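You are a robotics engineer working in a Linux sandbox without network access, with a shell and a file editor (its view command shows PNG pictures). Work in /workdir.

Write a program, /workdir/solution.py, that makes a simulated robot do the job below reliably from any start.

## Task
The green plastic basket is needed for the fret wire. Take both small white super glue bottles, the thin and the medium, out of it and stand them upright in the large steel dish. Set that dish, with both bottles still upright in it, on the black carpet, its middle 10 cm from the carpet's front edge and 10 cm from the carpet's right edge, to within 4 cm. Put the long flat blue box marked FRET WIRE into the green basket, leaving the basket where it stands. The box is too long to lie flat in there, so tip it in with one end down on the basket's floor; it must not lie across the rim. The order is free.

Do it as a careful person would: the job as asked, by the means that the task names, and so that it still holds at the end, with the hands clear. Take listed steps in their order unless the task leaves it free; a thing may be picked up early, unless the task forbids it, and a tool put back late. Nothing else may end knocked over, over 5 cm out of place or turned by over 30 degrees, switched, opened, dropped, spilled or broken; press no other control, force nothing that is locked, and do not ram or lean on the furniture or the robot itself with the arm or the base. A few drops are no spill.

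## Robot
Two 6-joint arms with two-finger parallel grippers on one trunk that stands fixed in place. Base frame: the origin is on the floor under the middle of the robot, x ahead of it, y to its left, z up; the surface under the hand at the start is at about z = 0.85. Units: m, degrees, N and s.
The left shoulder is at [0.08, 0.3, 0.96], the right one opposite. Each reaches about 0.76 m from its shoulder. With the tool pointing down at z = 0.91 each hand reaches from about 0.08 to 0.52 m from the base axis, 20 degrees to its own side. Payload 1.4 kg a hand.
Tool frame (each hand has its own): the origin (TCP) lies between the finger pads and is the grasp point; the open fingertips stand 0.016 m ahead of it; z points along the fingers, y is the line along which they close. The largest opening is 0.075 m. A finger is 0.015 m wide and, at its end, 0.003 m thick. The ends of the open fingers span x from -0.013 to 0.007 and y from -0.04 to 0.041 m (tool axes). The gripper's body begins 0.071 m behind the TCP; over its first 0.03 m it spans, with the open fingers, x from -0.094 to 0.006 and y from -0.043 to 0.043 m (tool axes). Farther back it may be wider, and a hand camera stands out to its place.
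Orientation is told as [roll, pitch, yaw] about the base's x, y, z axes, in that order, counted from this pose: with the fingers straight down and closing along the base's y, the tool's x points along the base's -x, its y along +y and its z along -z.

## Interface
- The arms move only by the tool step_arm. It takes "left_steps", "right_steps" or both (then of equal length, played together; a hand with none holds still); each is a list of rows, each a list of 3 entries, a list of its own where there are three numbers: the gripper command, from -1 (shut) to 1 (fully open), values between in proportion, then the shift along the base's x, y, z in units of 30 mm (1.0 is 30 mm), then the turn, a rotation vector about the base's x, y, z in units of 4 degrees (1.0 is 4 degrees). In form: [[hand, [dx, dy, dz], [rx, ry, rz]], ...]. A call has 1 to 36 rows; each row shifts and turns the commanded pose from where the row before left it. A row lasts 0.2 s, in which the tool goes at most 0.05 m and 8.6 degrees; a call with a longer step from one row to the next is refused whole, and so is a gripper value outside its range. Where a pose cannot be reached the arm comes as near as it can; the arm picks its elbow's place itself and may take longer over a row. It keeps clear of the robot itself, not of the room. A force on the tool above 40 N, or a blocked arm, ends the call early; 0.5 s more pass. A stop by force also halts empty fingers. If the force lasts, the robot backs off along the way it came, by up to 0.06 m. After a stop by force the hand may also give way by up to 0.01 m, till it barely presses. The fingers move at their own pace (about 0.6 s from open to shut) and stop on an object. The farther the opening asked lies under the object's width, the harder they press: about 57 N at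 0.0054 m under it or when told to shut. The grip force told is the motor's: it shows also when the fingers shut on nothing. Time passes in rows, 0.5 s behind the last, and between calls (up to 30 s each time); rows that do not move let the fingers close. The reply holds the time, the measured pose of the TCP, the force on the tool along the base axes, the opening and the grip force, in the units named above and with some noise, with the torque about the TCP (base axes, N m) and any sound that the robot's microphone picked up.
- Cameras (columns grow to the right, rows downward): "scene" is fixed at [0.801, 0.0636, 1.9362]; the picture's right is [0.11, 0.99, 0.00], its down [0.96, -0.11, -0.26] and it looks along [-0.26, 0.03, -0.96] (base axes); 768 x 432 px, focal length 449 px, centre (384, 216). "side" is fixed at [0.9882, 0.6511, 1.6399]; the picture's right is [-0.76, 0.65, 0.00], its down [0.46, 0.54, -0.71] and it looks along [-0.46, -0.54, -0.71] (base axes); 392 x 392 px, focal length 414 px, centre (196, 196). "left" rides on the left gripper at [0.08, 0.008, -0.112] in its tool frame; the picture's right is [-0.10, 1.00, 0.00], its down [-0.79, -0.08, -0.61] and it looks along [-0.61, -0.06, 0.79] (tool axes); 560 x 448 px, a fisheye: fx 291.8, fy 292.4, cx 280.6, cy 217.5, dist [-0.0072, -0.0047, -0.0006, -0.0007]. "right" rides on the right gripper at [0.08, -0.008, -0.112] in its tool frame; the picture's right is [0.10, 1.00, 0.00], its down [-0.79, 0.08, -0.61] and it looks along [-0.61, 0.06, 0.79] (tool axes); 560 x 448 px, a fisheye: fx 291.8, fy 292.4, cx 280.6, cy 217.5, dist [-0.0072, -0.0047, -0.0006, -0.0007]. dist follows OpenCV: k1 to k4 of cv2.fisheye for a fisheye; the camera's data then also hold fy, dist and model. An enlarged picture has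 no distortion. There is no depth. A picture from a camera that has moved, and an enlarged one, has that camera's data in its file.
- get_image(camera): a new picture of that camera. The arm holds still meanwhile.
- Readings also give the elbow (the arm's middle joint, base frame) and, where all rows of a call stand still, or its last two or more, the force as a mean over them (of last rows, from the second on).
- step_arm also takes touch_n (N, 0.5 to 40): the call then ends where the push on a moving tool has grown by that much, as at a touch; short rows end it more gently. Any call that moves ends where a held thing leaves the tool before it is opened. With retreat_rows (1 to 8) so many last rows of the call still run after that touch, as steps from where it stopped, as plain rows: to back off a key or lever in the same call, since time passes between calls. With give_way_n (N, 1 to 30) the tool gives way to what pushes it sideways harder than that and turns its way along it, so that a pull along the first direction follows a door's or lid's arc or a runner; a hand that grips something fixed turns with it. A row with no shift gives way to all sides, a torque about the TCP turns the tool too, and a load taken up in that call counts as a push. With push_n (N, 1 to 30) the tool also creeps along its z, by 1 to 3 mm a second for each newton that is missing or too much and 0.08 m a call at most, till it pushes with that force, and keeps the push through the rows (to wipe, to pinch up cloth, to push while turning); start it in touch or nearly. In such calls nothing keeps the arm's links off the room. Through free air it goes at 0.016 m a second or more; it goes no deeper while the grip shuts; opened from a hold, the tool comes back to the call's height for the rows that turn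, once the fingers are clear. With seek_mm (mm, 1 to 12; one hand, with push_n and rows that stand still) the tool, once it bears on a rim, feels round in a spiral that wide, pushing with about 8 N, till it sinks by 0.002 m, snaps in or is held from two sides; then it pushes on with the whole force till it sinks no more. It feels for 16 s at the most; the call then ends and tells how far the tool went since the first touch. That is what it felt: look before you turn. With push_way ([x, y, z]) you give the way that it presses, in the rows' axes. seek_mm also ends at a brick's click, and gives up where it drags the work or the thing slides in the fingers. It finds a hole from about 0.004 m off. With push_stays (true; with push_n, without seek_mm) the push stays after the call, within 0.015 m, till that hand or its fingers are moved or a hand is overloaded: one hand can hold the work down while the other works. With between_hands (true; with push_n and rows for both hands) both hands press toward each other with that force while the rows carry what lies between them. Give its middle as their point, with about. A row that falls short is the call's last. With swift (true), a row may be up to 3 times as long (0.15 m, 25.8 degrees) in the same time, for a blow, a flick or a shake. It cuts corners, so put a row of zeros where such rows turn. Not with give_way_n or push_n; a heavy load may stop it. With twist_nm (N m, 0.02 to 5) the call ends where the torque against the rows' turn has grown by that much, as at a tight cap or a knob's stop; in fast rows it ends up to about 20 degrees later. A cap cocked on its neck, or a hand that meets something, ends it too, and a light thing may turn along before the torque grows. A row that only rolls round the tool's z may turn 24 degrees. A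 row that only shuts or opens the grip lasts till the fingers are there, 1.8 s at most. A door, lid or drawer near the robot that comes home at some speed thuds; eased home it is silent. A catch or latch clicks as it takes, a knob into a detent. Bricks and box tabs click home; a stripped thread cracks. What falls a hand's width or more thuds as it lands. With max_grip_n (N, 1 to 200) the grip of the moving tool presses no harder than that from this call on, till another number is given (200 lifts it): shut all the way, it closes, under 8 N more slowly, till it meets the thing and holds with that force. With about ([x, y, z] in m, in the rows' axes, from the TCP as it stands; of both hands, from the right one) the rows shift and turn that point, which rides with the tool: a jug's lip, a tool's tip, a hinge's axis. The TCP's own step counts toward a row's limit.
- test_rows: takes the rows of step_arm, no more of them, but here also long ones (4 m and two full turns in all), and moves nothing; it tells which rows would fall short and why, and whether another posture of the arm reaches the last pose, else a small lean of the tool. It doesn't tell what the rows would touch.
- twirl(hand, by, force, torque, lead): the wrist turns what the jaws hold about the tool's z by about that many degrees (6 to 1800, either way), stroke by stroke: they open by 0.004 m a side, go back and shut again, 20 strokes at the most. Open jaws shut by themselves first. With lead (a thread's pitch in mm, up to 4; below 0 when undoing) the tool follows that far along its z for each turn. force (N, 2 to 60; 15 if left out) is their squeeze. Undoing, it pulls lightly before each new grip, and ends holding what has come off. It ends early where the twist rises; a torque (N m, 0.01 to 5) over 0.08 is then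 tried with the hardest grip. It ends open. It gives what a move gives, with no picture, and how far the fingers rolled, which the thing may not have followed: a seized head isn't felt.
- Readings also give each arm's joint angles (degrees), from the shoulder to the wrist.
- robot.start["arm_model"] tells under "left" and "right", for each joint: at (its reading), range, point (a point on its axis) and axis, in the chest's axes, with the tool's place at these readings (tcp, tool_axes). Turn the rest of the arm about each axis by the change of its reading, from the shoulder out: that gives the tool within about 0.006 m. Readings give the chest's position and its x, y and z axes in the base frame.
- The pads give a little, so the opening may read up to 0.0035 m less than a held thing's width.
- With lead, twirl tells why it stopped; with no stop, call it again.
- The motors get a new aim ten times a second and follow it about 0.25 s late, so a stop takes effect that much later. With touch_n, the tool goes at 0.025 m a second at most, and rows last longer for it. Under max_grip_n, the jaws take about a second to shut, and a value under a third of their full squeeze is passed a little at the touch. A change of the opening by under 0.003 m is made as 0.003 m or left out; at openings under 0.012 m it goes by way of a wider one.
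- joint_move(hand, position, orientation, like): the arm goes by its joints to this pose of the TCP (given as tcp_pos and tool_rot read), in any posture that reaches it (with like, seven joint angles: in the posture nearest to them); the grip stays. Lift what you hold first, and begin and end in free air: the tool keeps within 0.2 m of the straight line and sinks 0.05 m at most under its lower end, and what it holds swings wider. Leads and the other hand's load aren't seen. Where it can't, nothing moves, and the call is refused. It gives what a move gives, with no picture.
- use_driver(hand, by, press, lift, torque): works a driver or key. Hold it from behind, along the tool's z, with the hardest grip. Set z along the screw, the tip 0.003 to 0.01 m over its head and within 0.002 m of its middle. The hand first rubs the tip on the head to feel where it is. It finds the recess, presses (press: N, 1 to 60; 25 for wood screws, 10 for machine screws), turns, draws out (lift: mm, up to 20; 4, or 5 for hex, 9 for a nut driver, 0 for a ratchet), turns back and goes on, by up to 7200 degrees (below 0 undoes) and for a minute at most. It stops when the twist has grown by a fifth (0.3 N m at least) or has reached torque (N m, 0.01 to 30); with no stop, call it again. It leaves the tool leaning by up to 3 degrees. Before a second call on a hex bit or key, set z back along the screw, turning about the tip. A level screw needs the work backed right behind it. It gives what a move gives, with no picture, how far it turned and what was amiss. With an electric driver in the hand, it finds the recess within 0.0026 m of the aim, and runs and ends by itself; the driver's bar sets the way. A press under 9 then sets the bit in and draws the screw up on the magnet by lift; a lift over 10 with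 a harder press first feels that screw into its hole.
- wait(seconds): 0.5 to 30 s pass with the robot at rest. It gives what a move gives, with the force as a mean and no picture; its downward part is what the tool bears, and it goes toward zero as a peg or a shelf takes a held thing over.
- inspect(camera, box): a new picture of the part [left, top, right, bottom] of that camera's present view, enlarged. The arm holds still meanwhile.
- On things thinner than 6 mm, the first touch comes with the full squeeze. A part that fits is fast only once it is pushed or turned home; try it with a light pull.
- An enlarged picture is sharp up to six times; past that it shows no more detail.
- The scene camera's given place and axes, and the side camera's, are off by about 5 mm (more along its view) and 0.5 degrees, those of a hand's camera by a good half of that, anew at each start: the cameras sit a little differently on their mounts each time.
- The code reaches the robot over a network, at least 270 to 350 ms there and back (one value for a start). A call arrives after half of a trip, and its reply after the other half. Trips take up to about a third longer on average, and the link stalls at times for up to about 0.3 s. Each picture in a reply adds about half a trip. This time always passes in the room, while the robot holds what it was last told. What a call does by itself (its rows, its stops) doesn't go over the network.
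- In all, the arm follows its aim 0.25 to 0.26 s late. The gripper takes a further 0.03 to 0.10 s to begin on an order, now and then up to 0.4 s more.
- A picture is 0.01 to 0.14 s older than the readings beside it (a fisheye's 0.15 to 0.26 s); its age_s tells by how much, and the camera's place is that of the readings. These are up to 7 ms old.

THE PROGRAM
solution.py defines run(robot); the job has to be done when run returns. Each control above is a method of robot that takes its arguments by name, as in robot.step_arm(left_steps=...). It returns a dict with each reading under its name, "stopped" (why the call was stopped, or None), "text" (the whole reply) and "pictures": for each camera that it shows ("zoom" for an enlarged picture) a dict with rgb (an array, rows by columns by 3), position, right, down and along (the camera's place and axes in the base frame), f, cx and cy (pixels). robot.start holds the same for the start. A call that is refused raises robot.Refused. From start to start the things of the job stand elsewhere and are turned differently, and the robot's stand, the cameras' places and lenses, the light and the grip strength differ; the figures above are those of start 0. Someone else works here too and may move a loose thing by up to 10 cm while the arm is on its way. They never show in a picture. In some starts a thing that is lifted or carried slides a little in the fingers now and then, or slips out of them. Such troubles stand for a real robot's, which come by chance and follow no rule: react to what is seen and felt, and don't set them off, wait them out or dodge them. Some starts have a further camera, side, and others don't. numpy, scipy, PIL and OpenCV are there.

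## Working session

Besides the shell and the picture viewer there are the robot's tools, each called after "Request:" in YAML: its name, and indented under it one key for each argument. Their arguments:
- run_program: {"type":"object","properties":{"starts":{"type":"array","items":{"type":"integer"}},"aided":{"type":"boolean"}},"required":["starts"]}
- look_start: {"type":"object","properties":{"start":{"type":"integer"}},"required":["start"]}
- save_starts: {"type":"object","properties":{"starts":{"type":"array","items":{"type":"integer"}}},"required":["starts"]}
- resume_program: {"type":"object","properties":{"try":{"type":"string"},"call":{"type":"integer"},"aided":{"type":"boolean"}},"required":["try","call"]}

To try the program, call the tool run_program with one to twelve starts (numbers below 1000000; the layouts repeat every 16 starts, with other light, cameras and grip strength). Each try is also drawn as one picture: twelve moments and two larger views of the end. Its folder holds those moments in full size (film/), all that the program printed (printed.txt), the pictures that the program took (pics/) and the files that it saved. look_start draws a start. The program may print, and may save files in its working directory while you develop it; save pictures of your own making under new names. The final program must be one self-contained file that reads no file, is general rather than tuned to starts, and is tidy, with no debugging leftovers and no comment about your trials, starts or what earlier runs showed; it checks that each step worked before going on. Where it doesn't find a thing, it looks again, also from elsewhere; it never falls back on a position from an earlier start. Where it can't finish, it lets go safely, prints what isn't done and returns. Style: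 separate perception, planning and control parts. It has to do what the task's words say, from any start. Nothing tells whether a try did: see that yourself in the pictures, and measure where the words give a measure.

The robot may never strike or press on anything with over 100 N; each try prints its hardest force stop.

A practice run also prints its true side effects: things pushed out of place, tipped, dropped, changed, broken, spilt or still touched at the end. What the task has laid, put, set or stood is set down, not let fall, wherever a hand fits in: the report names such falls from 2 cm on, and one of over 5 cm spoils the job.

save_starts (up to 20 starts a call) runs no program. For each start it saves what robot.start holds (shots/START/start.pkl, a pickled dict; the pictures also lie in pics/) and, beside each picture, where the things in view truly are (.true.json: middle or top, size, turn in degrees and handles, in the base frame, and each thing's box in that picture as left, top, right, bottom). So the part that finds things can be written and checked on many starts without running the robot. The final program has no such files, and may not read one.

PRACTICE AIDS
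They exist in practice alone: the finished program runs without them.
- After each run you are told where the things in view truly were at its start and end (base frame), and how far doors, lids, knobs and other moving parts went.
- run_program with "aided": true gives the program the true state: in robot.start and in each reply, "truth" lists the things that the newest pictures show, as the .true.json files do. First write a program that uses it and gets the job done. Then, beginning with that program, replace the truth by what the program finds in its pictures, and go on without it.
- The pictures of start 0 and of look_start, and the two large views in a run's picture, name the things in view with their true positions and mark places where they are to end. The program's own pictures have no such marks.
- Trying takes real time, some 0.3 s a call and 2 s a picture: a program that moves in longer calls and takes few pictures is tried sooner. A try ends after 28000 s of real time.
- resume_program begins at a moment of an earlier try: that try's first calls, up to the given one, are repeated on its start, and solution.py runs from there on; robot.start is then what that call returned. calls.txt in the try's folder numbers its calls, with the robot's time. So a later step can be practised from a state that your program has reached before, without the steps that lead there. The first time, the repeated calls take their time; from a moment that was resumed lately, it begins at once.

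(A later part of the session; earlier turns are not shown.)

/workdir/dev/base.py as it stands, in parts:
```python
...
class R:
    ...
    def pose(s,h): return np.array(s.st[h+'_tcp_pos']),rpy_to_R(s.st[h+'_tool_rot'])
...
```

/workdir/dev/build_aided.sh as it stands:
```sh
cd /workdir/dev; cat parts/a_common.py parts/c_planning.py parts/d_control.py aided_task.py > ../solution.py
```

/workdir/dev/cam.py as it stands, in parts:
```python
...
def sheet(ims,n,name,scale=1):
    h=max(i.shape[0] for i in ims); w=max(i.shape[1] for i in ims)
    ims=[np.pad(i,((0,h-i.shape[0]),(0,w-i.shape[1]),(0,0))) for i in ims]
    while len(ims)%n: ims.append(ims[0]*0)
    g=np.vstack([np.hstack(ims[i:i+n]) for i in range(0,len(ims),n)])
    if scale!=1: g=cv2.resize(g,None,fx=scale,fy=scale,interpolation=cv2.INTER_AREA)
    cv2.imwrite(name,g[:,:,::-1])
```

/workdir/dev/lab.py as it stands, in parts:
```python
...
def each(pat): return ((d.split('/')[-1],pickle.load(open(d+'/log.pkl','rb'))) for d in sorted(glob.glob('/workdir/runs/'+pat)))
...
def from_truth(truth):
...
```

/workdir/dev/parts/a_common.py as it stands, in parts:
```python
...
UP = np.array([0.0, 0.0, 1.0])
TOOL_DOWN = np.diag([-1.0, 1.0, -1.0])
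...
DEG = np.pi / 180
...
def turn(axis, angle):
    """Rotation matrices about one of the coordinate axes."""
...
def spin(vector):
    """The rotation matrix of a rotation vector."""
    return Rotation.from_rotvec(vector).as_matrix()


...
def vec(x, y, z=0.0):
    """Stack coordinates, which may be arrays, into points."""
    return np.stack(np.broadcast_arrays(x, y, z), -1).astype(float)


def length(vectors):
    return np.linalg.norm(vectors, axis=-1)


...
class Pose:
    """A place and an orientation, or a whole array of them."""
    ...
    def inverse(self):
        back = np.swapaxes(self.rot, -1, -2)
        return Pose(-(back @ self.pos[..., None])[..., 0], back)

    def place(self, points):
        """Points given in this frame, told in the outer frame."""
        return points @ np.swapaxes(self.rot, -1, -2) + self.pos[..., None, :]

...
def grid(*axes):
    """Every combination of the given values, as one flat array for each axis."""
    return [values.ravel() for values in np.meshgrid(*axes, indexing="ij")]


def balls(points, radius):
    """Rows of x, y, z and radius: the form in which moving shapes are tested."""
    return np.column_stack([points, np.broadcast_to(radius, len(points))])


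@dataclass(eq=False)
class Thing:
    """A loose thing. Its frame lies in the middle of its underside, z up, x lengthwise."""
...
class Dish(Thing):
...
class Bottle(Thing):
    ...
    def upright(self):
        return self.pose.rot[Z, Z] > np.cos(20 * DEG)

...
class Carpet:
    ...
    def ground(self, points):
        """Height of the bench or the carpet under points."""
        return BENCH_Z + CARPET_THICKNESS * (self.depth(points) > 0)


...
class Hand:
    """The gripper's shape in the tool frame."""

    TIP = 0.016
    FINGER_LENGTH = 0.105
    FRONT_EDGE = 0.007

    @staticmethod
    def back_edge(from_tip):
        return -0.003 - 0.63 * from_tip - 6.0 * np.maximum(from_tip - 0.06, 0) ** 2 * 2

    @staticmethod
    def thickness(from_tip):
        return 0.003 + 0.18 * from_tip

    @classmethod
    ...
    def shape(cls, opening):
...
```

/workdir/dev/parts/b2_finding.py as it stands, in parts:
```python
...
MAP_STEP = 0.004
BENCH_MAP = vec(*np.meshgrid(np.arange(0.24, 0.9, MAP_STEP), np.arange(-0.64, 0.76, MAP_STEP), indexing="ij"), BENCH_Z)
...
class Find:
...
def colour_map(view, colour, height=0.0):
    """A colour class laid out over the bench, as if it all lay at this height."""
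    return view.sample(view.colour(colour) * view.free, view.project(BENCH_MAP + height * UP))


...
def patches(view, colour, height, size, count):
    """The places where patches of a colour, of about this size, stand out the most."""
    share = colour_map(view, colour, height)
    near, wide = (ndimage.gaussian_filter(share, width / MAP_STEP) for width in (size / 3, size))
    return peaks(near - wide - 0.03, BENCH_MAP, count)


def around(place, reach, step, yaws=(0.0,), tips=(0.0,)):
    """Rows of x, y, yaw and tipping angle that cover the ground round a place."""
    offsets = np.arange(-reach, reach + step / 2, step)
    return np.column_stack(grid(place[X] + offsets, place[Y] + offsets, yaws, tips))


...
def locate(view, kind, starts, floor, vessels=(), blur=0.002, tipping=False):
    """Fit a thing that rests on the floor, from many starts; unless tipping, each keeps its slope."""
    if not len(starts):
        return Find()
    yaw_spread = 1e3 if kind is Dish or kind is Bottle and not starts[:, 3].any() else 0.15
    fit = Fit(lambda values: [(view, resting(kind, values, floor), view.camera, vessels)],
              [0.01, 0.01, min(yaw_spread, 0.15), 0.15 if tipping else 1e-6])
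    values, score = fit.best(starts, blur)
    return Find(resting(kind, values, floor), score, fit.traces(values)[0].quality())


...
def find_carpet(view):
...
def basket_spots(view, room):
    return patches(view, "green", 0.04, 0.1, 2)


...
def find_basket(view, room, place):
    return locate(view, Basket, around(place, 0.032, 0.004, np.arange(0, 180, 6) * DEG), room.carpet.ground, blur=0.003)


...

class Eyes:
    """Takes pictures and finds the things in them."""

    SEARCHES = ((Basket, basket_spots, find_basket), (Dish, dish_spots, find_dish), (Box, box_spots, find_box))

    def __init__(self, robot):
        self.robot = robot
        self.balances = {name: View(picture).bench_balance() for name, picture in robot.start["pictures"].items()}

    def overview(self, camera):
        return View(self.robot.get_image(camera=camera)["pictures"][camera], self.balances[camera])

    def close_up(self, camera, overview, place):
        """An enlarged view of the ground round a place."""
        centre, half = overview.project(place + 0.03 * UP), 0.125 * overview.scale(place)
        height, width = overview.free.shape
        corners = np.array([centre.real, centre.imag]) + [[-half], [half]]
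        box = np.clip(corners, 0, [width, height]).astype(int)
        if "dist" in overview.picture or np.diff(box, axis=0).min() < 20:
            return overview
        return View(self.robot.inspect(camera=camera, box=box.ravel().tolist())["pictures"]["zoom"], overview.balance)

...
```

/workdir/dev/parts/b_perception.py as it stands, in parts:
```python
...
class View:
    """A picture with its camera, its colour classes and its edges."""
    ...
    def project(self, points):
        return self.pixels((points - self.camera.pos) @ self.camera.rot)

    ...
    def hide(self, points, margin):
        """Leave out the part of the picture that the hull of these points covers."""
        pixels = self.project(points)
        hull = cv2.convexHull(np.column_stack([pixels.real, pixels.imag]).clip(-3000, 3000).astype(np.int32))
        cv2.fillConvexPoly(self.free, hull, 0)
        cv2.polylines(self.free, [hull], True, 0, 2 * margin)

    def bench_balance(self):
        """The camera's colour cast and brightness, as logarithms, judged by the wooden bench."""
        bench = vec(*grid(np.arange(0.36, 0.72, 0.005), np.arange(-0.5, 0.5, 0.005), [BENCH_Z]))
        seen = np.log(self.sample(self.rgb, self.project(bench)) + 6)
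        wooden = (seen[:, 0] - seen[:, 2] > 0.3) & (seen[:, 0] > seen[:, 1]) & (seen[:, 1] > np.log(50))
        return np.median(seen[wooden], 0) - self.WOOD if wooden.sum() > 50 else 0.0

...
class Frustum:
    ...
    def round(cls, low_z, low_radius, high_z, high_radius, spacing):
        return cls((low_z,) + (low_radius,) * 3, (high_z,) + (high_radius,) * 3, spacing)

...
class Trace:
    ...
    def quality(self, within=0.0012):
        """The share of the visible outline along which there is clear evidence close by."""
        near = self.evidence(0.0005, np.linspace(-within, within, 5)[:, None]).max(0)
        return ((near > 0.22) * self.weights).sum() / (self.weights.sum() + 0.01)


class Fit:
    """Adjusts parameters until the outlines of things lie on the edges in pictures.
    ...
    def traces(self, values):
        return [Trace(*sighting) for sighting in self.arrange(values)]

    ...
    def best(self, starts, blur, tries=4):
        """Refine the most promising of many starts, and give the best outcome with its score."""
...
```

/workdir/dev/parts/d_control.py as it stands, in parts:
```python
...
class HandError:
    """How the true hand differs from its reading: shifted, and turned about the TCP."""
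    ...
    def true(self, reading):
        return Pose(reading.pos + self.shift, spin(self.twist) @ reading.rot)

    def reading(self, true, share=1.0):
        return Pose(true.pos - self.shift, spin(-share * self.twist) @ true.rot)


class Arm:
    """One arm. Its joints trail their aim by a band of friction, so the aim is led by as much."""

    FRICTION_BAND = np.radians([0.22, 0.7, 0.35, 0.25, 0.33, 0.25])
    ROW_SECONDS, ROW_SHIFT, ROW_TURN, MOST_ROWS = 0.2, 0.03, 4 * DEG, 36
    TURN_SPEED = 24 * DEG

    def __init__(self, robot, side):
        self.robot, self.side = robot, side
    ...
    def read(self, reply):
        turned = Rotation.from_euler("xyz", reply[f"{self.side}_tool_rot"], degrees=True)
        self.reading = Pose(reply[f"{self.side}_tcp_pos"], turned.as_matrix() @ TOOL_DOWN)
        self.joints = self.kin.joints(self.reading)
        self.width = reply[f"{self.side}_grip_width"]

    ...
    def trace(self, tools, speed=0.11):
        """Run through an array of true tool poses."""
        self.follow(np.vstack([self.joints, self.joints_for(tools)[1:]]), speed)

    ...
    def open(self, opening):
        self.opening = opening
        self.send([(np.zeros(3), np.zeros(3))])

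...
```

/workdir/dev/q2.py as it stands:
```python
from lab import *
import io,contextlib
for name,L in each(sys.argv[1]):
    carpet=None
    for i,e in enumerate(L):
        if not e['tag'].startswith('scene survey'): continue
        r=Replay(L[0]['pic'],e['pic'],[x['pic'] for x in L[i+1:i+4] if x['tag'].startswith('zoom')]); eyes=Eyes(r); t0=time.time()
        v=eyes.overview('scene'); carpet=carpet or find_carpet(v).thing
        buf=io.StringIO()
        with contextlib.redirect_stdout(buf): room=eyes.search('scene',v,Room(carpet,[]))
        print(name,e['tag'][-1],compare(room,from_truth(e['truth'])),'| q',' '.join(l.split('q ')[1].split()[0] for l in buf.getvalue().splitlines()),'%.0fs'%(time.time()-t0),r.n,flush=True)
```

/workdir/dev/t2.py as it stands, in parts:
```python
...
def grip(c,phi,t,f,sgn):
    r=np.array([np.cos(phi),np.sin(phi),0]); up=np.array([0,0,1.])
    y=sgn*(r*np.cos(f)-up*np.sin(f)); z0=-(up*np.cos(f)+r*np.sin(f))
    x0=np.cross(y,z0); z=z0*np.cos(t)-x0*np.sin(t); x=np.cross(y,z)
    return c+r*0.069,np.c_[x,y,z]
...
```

View /workdir/pics/v.png

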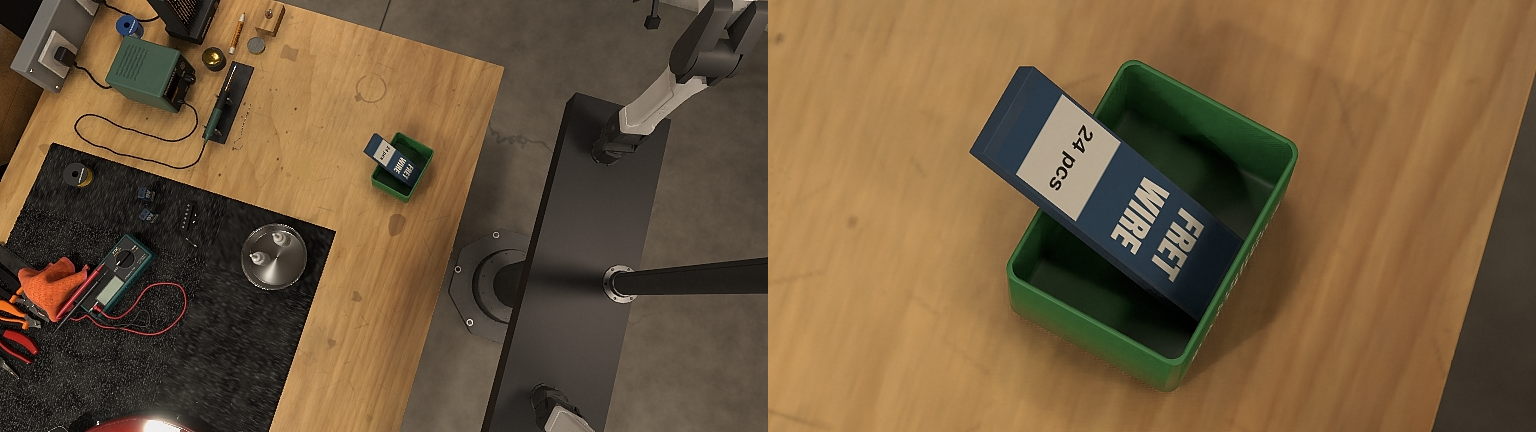

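```bash
cd /workdir/dev && python3 - <<'E'
p='parts/b2_finding.py'; s=open(p).read()
s=s.replace('patches(view, "green", 0.04, 0.1, 2)','patches(view, "green", 0.04, 0.14, 2)')
s=s.replace('around(place, 0.032, 0.004, np.arange(0, 180, 6) * DEG)','around(place, 0.04, 0.005, np.arange(0, 180, 6) * DEG)')
s=s.replace('''    yaw_spread = 1e3 if kind is Dish or kind is Bottle and not starts[:, 3].any() else 0.15
''','').replace("min(yaw_spread, 0.15)","0.15")
s=s.replace("fit.best(starts, blur)\n    return Find(resting","fit.best(starts, blur, 10 if tipping else 4)\n    return Find(resting")
open(p,'w').write(s)
E
cat > q3.py <<'E'
from lab import *
for name,L in each('00[67]*'):
    for i,e in enumerate(L):
        if e['truth'] and any('super glue' in t['name'] and t['tilt']>5 for t in e['truth']) and not e['tag'].startswith('hand'): print(name,i,e['tag'],[(t['tilt'],t['centre']) for t in e['truth'] if 'super glue' in t['name']])
    if name=='006_start4': print([e['tag'] for e in L][:30])
E
python3 q3.py | cut -c1-300 | head -30; tail -12 ../runs/007_start29/printed.txt | cut -c1-250; grep -n "left the tool" -B3 -A3 ../runs/007_start23/printed.txt | cut -c1-250
```

```text
006_start0 59 scene lifted [(7, [0.546, -0.13, 0.899]), (7, [0.491, -0.146, 0.899])]
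006_start0 61 scene there [(6, [0.751, 0.2, 0.927]), (6, [0.697, 0.182, 0.93])]
006_start0 62 zoom held dish [(6, [0.751, 0.2, 0.927]), (6, [0.697, 0.182, 0.93])]
006_start13 32 scene down [(0, [0.508, 0.082, 0.883]), (7, [0.555, -0.226, 0.895])]
006_start3 43 scene lifted [(6, [0.49, -0.212, 0.9]), (6, [0.492, -0.166, 0.901])]
006_start3 45 scene there [(6, [0.681, 0.102, 0.906]), (6, [0.674, 0.147, 0.906])]
006_start3 46 zoom held dish [(6, [0.681, 0.102, 0.906]), (6, [0.674, 0.147, 0.906])]
006_start4 16 scene survey 2 [(37, [0.468, 0.179, 0.885]), (0, [0.48, 0.115, 0.883])]
006_start4 17 zoom 2 basket [(37, [0.468, 0.179, 0.885]), (0, [0.48, 0.115, 0.883])]
006_start4 18 zoom 2 dish [(37, [0.468, 0.179, 0.885]), (0, [0.48, 0.115, 0.883])]
006_start4 19 zoom 2 box [(37, [0.468, 0.179, 0.885]), (0, [0.48, 0.115, 0.883])]
006_start4 22 scene setback [(37, [0.508, 0.184, 0.885]), (0, [0.521, 0.12, 0.883])]
006_start4 24 scene survey 3 [(38, [0.485, 0.181, 0.885]), (0, [0.497, 0.117, 0.883])]
006_start4 25 zoom 3 basket [(38, [0.485, 0.181, 0.885]), (0, [0.497, 0.117, 0.883])]
006_start4 26 zoom 3 dish [(38, [0.485, 0.181, 0.885]), (0, [0.497, 0.117, 0.883])]
006_start4 27 zoom 3 box [(38, [0.485, 0.181, 0.885]), (0, [0.497, 0.117, 0.883])]
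006_start4 30 scene setback [(38, [0.51, 0.185, 0.885]), (0, [0.522, 0.12, 0.883])]
006_start4 32 scene survey 4 [(39, [0.511, 0.185, 0.884]), (0, [0.522, 0.121, 0.883])]
006_start4 33 zoom 4 basket [(39, [0.511, 0.185, 0.884]), (0, [0.522, 0.121, 0.883])]
006_start4 34 zoom 4 dish [(39, [0.511, 0.185, 0.884]), (0, [0.522, 0.121, 0.883])]
006_start4 35 zoom 4 box [(39, [0.511, 0.185, 0.884]), (0, [0.522, 0.121, 0.883])]
006_start4 38 scene setback [(39, [0.496, 0.158, 0.884]), (0, [0.529, 0.102, 0.883])]
006_start4 40 scene survey 5 [(42, [0.533, 0.204, 0.884]), (0, [0.522, 0.141, 0.883])]
006_start4 41 zoom 5 basket [(42, [0.533, 0.204, 0.884]), (0, [0.522, 0.141, 0.883])]
006_start4 42 zoom 5 dish [(42, [0.533, 0.204, 0.884]), (0, [0.522, 0.141, 0.883])]
006_start4 43 zoom 5 box [(42, [0.533, 0.204, 0.884]), (0, [0.522, 0.141, 0.883])]
006_start4 45 scene setback [(45, [0.526, 0.199, 0.883]), (0, [0.521, 0.137, 0.883])]
006_start4 47 scene survey 6 [(46, [0.525, 0.197, 0.883]), (0, [0.521, 0.136, 0.883])]
006_start4 48 zoom 6 basket [(46, [0.525, 0.197, 0.883]), (0, [0.521, 0.136, 0.883])]
006_start4 49 zoom 6 dish [(46, [0.525, 0.197, 0.883]), (0, [0.521, 0.136, 0.883])]
  File "solution.py", line 945, in run
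    job.look(a,'setback'); a.open(max(0.05,a.opening)); a.glide(a.tool.shifted(0.03*UP))
                                                        ~~~~~~~^^^^^^^^^^^^^^^^^^^^^^^^^
  File "solution.py", line 788, in glide
    self.trace(line(self.tool, *stops), speed)
    ~~~~~~~~~~^^^^^^^^^^^^^^^^^^^^^^^^^^^^^^^^
  File "solution.py", line 784, in trace
    self.follow(np.vstack([self.joints, self.joints_for(tools)[1:]]), speed)
                                        ~~~~~~~~~~~~~~~^^^^^^^
  File "solution.py", line 744, in joints_for
    raise Setback(f"the {self.side} arm cannot reach the pose")
<run_path>.Setback: the left arm cannot reach the pose
34-True
35-width 0.0495
36-lifted fret w [0.387, 0.136, 0.894] y-94.0 t0 0.887
37:SETBACK the left arm stopped in row 8 (left hand): the held thing left the tool; the commanded pose is now the measured one
38-setback thin s [0.675, -0.042, 0.899] y173.0 t0 0.87 | medium [0.716, -0.023, 0.899] y145.0 t0 0.87 | steel  [0.683, -0.018, 0.877] y-4.0 t0 0.856 | fret w [0.422, 0.115, 0.857] y-109.0 t0 0.85 | used b [0.452, -0.019, 0.885] y-90.0 t0 0.85
39-survey 4 thin s [0.675, -0.042, 0.899] y173.0 t0 0.87 | medium [0.716, -0.023, 0.899] y145.0 t0 0.87 | steel  [0.683, -0.018, 0.877] y-4.0 t0 0.856 | fret w [0.422, 0.115, 0.857] y-109.0 t0 0.85 | used b [0.452, -0.019, 0.885] y-90.0 t0 0.85
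40-PLAN left merit -0.87 tilt 25.0 [-27.  24.  88.  43.   4.   8.] -> [ 0.452 -0.043  0.901] [-29.  33.  76.  30. -49. -41.] 
```

```bash
cd /workdir/dev && (timeout 500 python3 q2.py '006_start4' > /tmp/a.txt 2>&1 & python3 q2.py '007_start17' | tail -1 > /tmp/b.txt; wait); cat /tmp/a.txt /tmp/b.txt | cut -c1-200
```

```text
006_start4 0 bas(3 6 -0) dis(4 7 0) box(4 6 0) bot(4 6 0) bot(4 6 0) | q 0.93 0.99 0.97 0.92 0.93 5s 3
006_start4 1 bas(5 5 -0) dis(4 7 0) box(4 6 0) bot(4 6 0) bot(3 5 0) | q 0.89 0.99 0.97 0.93 0.94 4s 3
006_start4 2 bas(5 5 -0) dis(4 7 0) box(4 6 0) bot(4 6 0) bot(4 6 1 t35/37) | q 0.86 0.99 0.97 0.93 0.49 0.24 0.87 11s 3
006_start4 3 bas(5 5 -0) dis(4 7 0) box(4 6 0) bot(4 6 0) bot(5 6 1 t36/38) | q 0.88 0.98 0.97 0.92 0.57 0.24 0.86 12s 3
006_start4 4 bas(5 5 -0) dis(4 7 0) box(4 6 0) bot(3 5 0) bot(4 6 2 t37/39) | q 0.96 0.99 0.97 0.91 0.54 0.22 0.88 10s 3
006_start4 5 bas(4 5 -0) dis(4 7 0) box(4 6 0) bot(4 6 0) bot(5 5 2 t40/42) | q 0.96 0.99 0.97 0.94 0.55 0.26 0.91 11s 3
006_start4 6 bas(4 5 -0) dis(4 7 0) box(4 6 0) bot(4 6 0) bot(5 6 2 t44/46) | q 0.96 0.99 0.97 0.92 0.62 0.23 0.87 7s 3
006_start4 7 bas(4 5 -0) dis(4 7 0) box(4 6 0) bot(4 5 0) bot(5 6 2 t44/46) | q 0.95 0.99 0.97 0.93 0.52 0.26 0.91 7s 3
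006_start4 8 bas(4 5 -0) dis(4 7 0) box(4 6 0) bot(4 7 1) bot(5 6 2 t44/46) | q 0.94 0.99 0.97 0.49 0.85 0.25 0.89 7s 3
007_start17 6 bas(-0 8 -0) dis(-2 5 0) box(0 8 4 t41/38) bot(-1 5 1) bot(-1 6 1) | q 0.80 0.97 0.90 0.48 0.92 0.89 24s 3
```

```bash
cd /workdir/dev && python3 - <<'E'
d=open('parts/d_control.py').read()
i=d.index('@dataclass\nclass HandError'); j=d.index('class Arm:')
he=d[i:j]; d=d[:i]+d[j:]; open('parts/d_control.py','w').write(d)
a=open('parts/a_common.py').read().rstrip('\n')+'\n\n\n'+he
a=a.replace("np.cos(20 * DEG)","np.cos(10 * DEG)")
open('parts/a_common.py','w').write(a)
p='parts/b2_finding.py'; s=open(p).read()
s=s.replace('''class Eyes:''','''def bare_places(view, carpet):
    """Places with nothing but bench, or nothing but carpet, for the dish's radius round them."""
    depth = carpet.depth(BENCH_MAP)
    plain = np.where(depth > 0, colour_map(view, "dark"), colour_map(view, "wood"))
    plain = (ndimage.gaussian_filter(plain, 1.5) > 0.6) | (abs(depth) < 0.008)
    free = ndimage.distance_transform_edt(np.pad(plain, 1))[1:-1, 1:-1] * MAP_STEP
    usable = ((free > Dish.RIM_RADIUS + 0.006) & (abs(depth) > Dish.FOOT_RADIUS + 0.008))[::6, ::6]
    places = BENCH_MAP[::6, ::6][usable]
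    return vec(places[:, X], places[:, Y], carpet.ground(places))


# ---- the hand's own camera -----------------------------------------------------------

def ball_hull(shape):
    """Points whose hull holds a shape of balls."""
    return np.vstack([shape[:, :3] + np.outer(shape[:, 3], way) for way in np.vstack([np.eye(3), -np.eye(3)])])


def scatter(centre, spread, count):
    return centre + np.random.default_rng(0).normal(size=(count, len(spread))) * spread


def measure_hand(view, reading, expected, things, vessels):
    """The hand's error, from where its camera sees things whose places are known.

    Returns the error and, for each thing, how clearly it shows.
    """
    mount = reading.inverse() @ view.camera

    def arrange(values):
        camera = Pose(reading.pos + values[..., :3], spin(values[..., 3:]) @ reading.rot) @ mount
        return [(view, thing, camera, [vessel for vessel in vessels if vessel is not thing]) for thing in things]

    centre, spread = np.concatenate([expected.shift, expected.twist]), np.array([0.009, 0.009, 0.005, 0.05, 0.05, 0.05])
    fit = Fit(arrange, spread, centre)
    values, _ = fit.best(scatter(centre, spread, 3000), 0.004, 6)
    return HandError(values[:3], values[3:]), [trace.quality() for trace in fit.traces(values)]


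def measure_grip(view, reading, kind, grip):
    """The tool's pose on a held thing, which may have slid or swung between the pads."""
    def held(values):
        return Pose(values[..., :3], turn(Y, values[..., 3])) @ grip.inverse()

    centre, spread = np.zeros(4), np.array([0.006, 0.002, 0.006, 0.15])
    fit = Fit(lambda values: [(view, kind(reading @ held(values)), view.camera, ())], spread, centre)
    values, _ = fit.best(scatter(centre, spread, 1000), 0.002)
    print('   grip', (values[:3] * 1000).round(1), np.degrees(values[3]).round(1), 'q %.2f' % fit.traces(values)[0].quality())
    return held(values).inverse(), fit.traces(values)[0].quality()


class Eyes:''')
s=s.replace('''    def close_up(self''','''    def hand_view(self, side, reading, opening, load=None):
        """The hand camera's view, without the hand itself and the balls of its load."""
        view, fingers = self.overview(side), Hand.fingers(opening)
        hidden = [ball_hull(fingers[fingers[:, Y] < 0]), ball_hull(fingers[fingers[:, Y] > 0]), Hand.BODY_CORNERS]
        for points in hidden + ([] if load is None else [ball_hull(load)]):
            view.hide(reading.place(points), 5)
        return view

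    def close_up(self''')
open(p,'w').write(s)
a=open('parts/a_common.py').read()
a=a.replace('''    FRONT_EDGE = 0.007
''','''    FRONT_EDGE = 0.007
    BODY_CORNERS = vec(*grid([-0.09, 0.006], [-0.045, 0.045], [-0.071, -0.12]))
''').replace("    FINGER_LENGTH = 0.105\n","")
open('parts/a_common.py','w').write(a)
E
cat > q4.py <<'E'
from lab import *
ims=[]
for n in range(16):
    st=pickle.load(open(f'../shots/{n}/start.pkl','rb')); p=st['pictures']['scene']; v=View(p); v=View(p,v.bench_balance())
    c=find_carpet(v).thing; b=bare_places(v,c); T=from_truth(json.load(open(f'../shots/{n}/pics/000_scene.true.json'))['things']); k=T['carpet'].pose.pos
    print(n,len(b),'margin front %.3f right %.3f'%(b[:,0].min()-(k[0]-.26),b[:,1].min()-(k[1]-.52)))
    img=p['rgb'].copy()
    for q in v.project(b): cv2.circle(img,(int(q.real),int(q.imag)),2,(255,0,255),-1)
    ims.append(img[:,80:720])
sheet(ims,4,'../pics/v.png',0.7)
E
python3 q4.py
cat > q5.py <<'E'
from lab import *
for name,L in each('007*'):
    bal=None
    for e in L:
        if e['tag'] in('hand bottle lifted','hand bottle hover','hand box lifted','hand box hover','hand dish lifted','hand dish there'):
            T=from_truth(e['truth']); reading=Pose(*e['reading']); key=e['tag'].split()[1]
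            kind={'bottle':Bottle,'box':Box,'dish':Dish}[key]
            if key=='bottle':
                pitch=np.arccos(-reading.rot[2,2]); pitch=np.round(pitch/DEG/5)*5*DEG; grip=Pose(.048*UP,turn(Y,-pitch)@TOOL_DOWN)
            else: continue
            class R: start={'pictures':{}}; get_image=lambda camera:{'pictures':{camera:e['pic']}}
            eyes=Eyes(R); eyes.balances={e['side']:View([x for x in L if x.get('side')==e['side']][0]['pic']).bench_balance()}
            b=min(T['bottles'],key=lambda b:length(b.centre-reading.pos))
            print(name,e['tag'],round(pitch/DEG),'true tilt',b.tilt,end=''); measure_grip(eyes.hand_view(e['side'],reading,e['width']),reading,kind,grip)
E
python3 q5.py
```

```text
0 226 margin front 0.086 right 0.088
1 208 margin front 0.062 right 0.064
2 189 margin front 0.062 right 0.090
3 226 margin front 0.064 right 0.066
4 259 margin front 0.064 right 0.086
5 117 margin front 0.064 right 0.206
6 196 margin front 0.040 right 0.136
7 105 margin front 0.064 right 0.096
8 212 margin front 0.086 right 0.088
9 263 margin front 0.064 right 0.064
10 253 margin front 0.064 right 0.088
11 240 margin front 0.064 right 0.088
12 229 margin front 0.062 right 0.064
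13 193 margin front 0.086 right 0.070
14 215 margin front 0.062 right 0.088
15 182 margin front 0.062 right 0.112
007_start16 hand bottle lifted 25 true tilt 0   grip [-1.9 -2.1 -0.3] 4.8 q 0.56
007_start16 hand bottle hover 25 true tilt 2   grip [-5.7 -2.8  0.9] -2.3 q 0.58
007_start16 hand bottle lifted 45 true tilt 0   grip [-6.2 -2.8  6.1] 0.2 q 0.77
007_start16 hand bottle hover 45 true tilt 3   grip [-4.8 -3.1  4. ] -2.0 q 0.78
007_start17 hand bottle lifted 35 true tilt 4   grip [-13.2   3.6  -0.8] 0.2 q 0.67
007_start17 hand bottle hover 35 true tilt 6   grip [-11.3   1.7  -1.2] -3.2 q 0.59
007_start17 hand bottle lifted 55 true tilt 13   grip [4.2 2.4 0.8] -1.9 q 0.19
007_start17 hand bottle lifted 60 true tilt 7   grip [-17.4   2.   -0.6] 2.2 q 0.64
007_start17 hand bottle hover 60 true tilt 7   grip [-15.9   1.7  -2.9] 8.0 q 0.71
007_start18 hand bottle lifted 30 true tilt 1   grip [-4.5 -2.4 -2. ] 9.3 q 0.67
007_start18 hand bottle hover 30 true tilt 4   grip [-15.5  -2.9   6.3] 1.3 q 0.61
007_start18 hand bottle lifted 45 true tilt 3   grip [-16.6  -3.5  -6.7] -9.5 q 0.81
007_start18 hand bottle hover 45 true tilt 5   grip [-10.3  -1.7  -9.8] -2.2 q 0.41
007_start20 hand bottle lifted 25 true tilt 1   grip [-5.4 -0.5  4. ] 3.4 q 0.60
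007_start20 hand bottle hover 25 true tilt 3   grip [-5.5 -0.6  3. ] 2.9 q 0.57
007_start20 hand bottle lifted 35 true tilt 1   grip [-9.3 -0.5  4. ] 3.0 q 0.78
007_start20 hand bottle hover 35 true tilt 4   grip [-7.9 -1.1  3. ] 1.5 q 0.69
007_start23 hand bottle lifted 30 true tilt 0   grip [-5.1 -0.6  2.9] 1.8 q 0.73
007_start23 hand bottle hover 30 true tilt 2   grip [-3.3 -1.1  0.3] -0.3 q 0.57
007_start23 hand bottle lifted 30 true tilt 1   grip [-3.2 -1.1  0.2] 0.7 q 0.58
007_start23 hand bottle hover 30 true tilt 1   grip [-7.3 -0.6  6. ] 5.8 q 0.60
```

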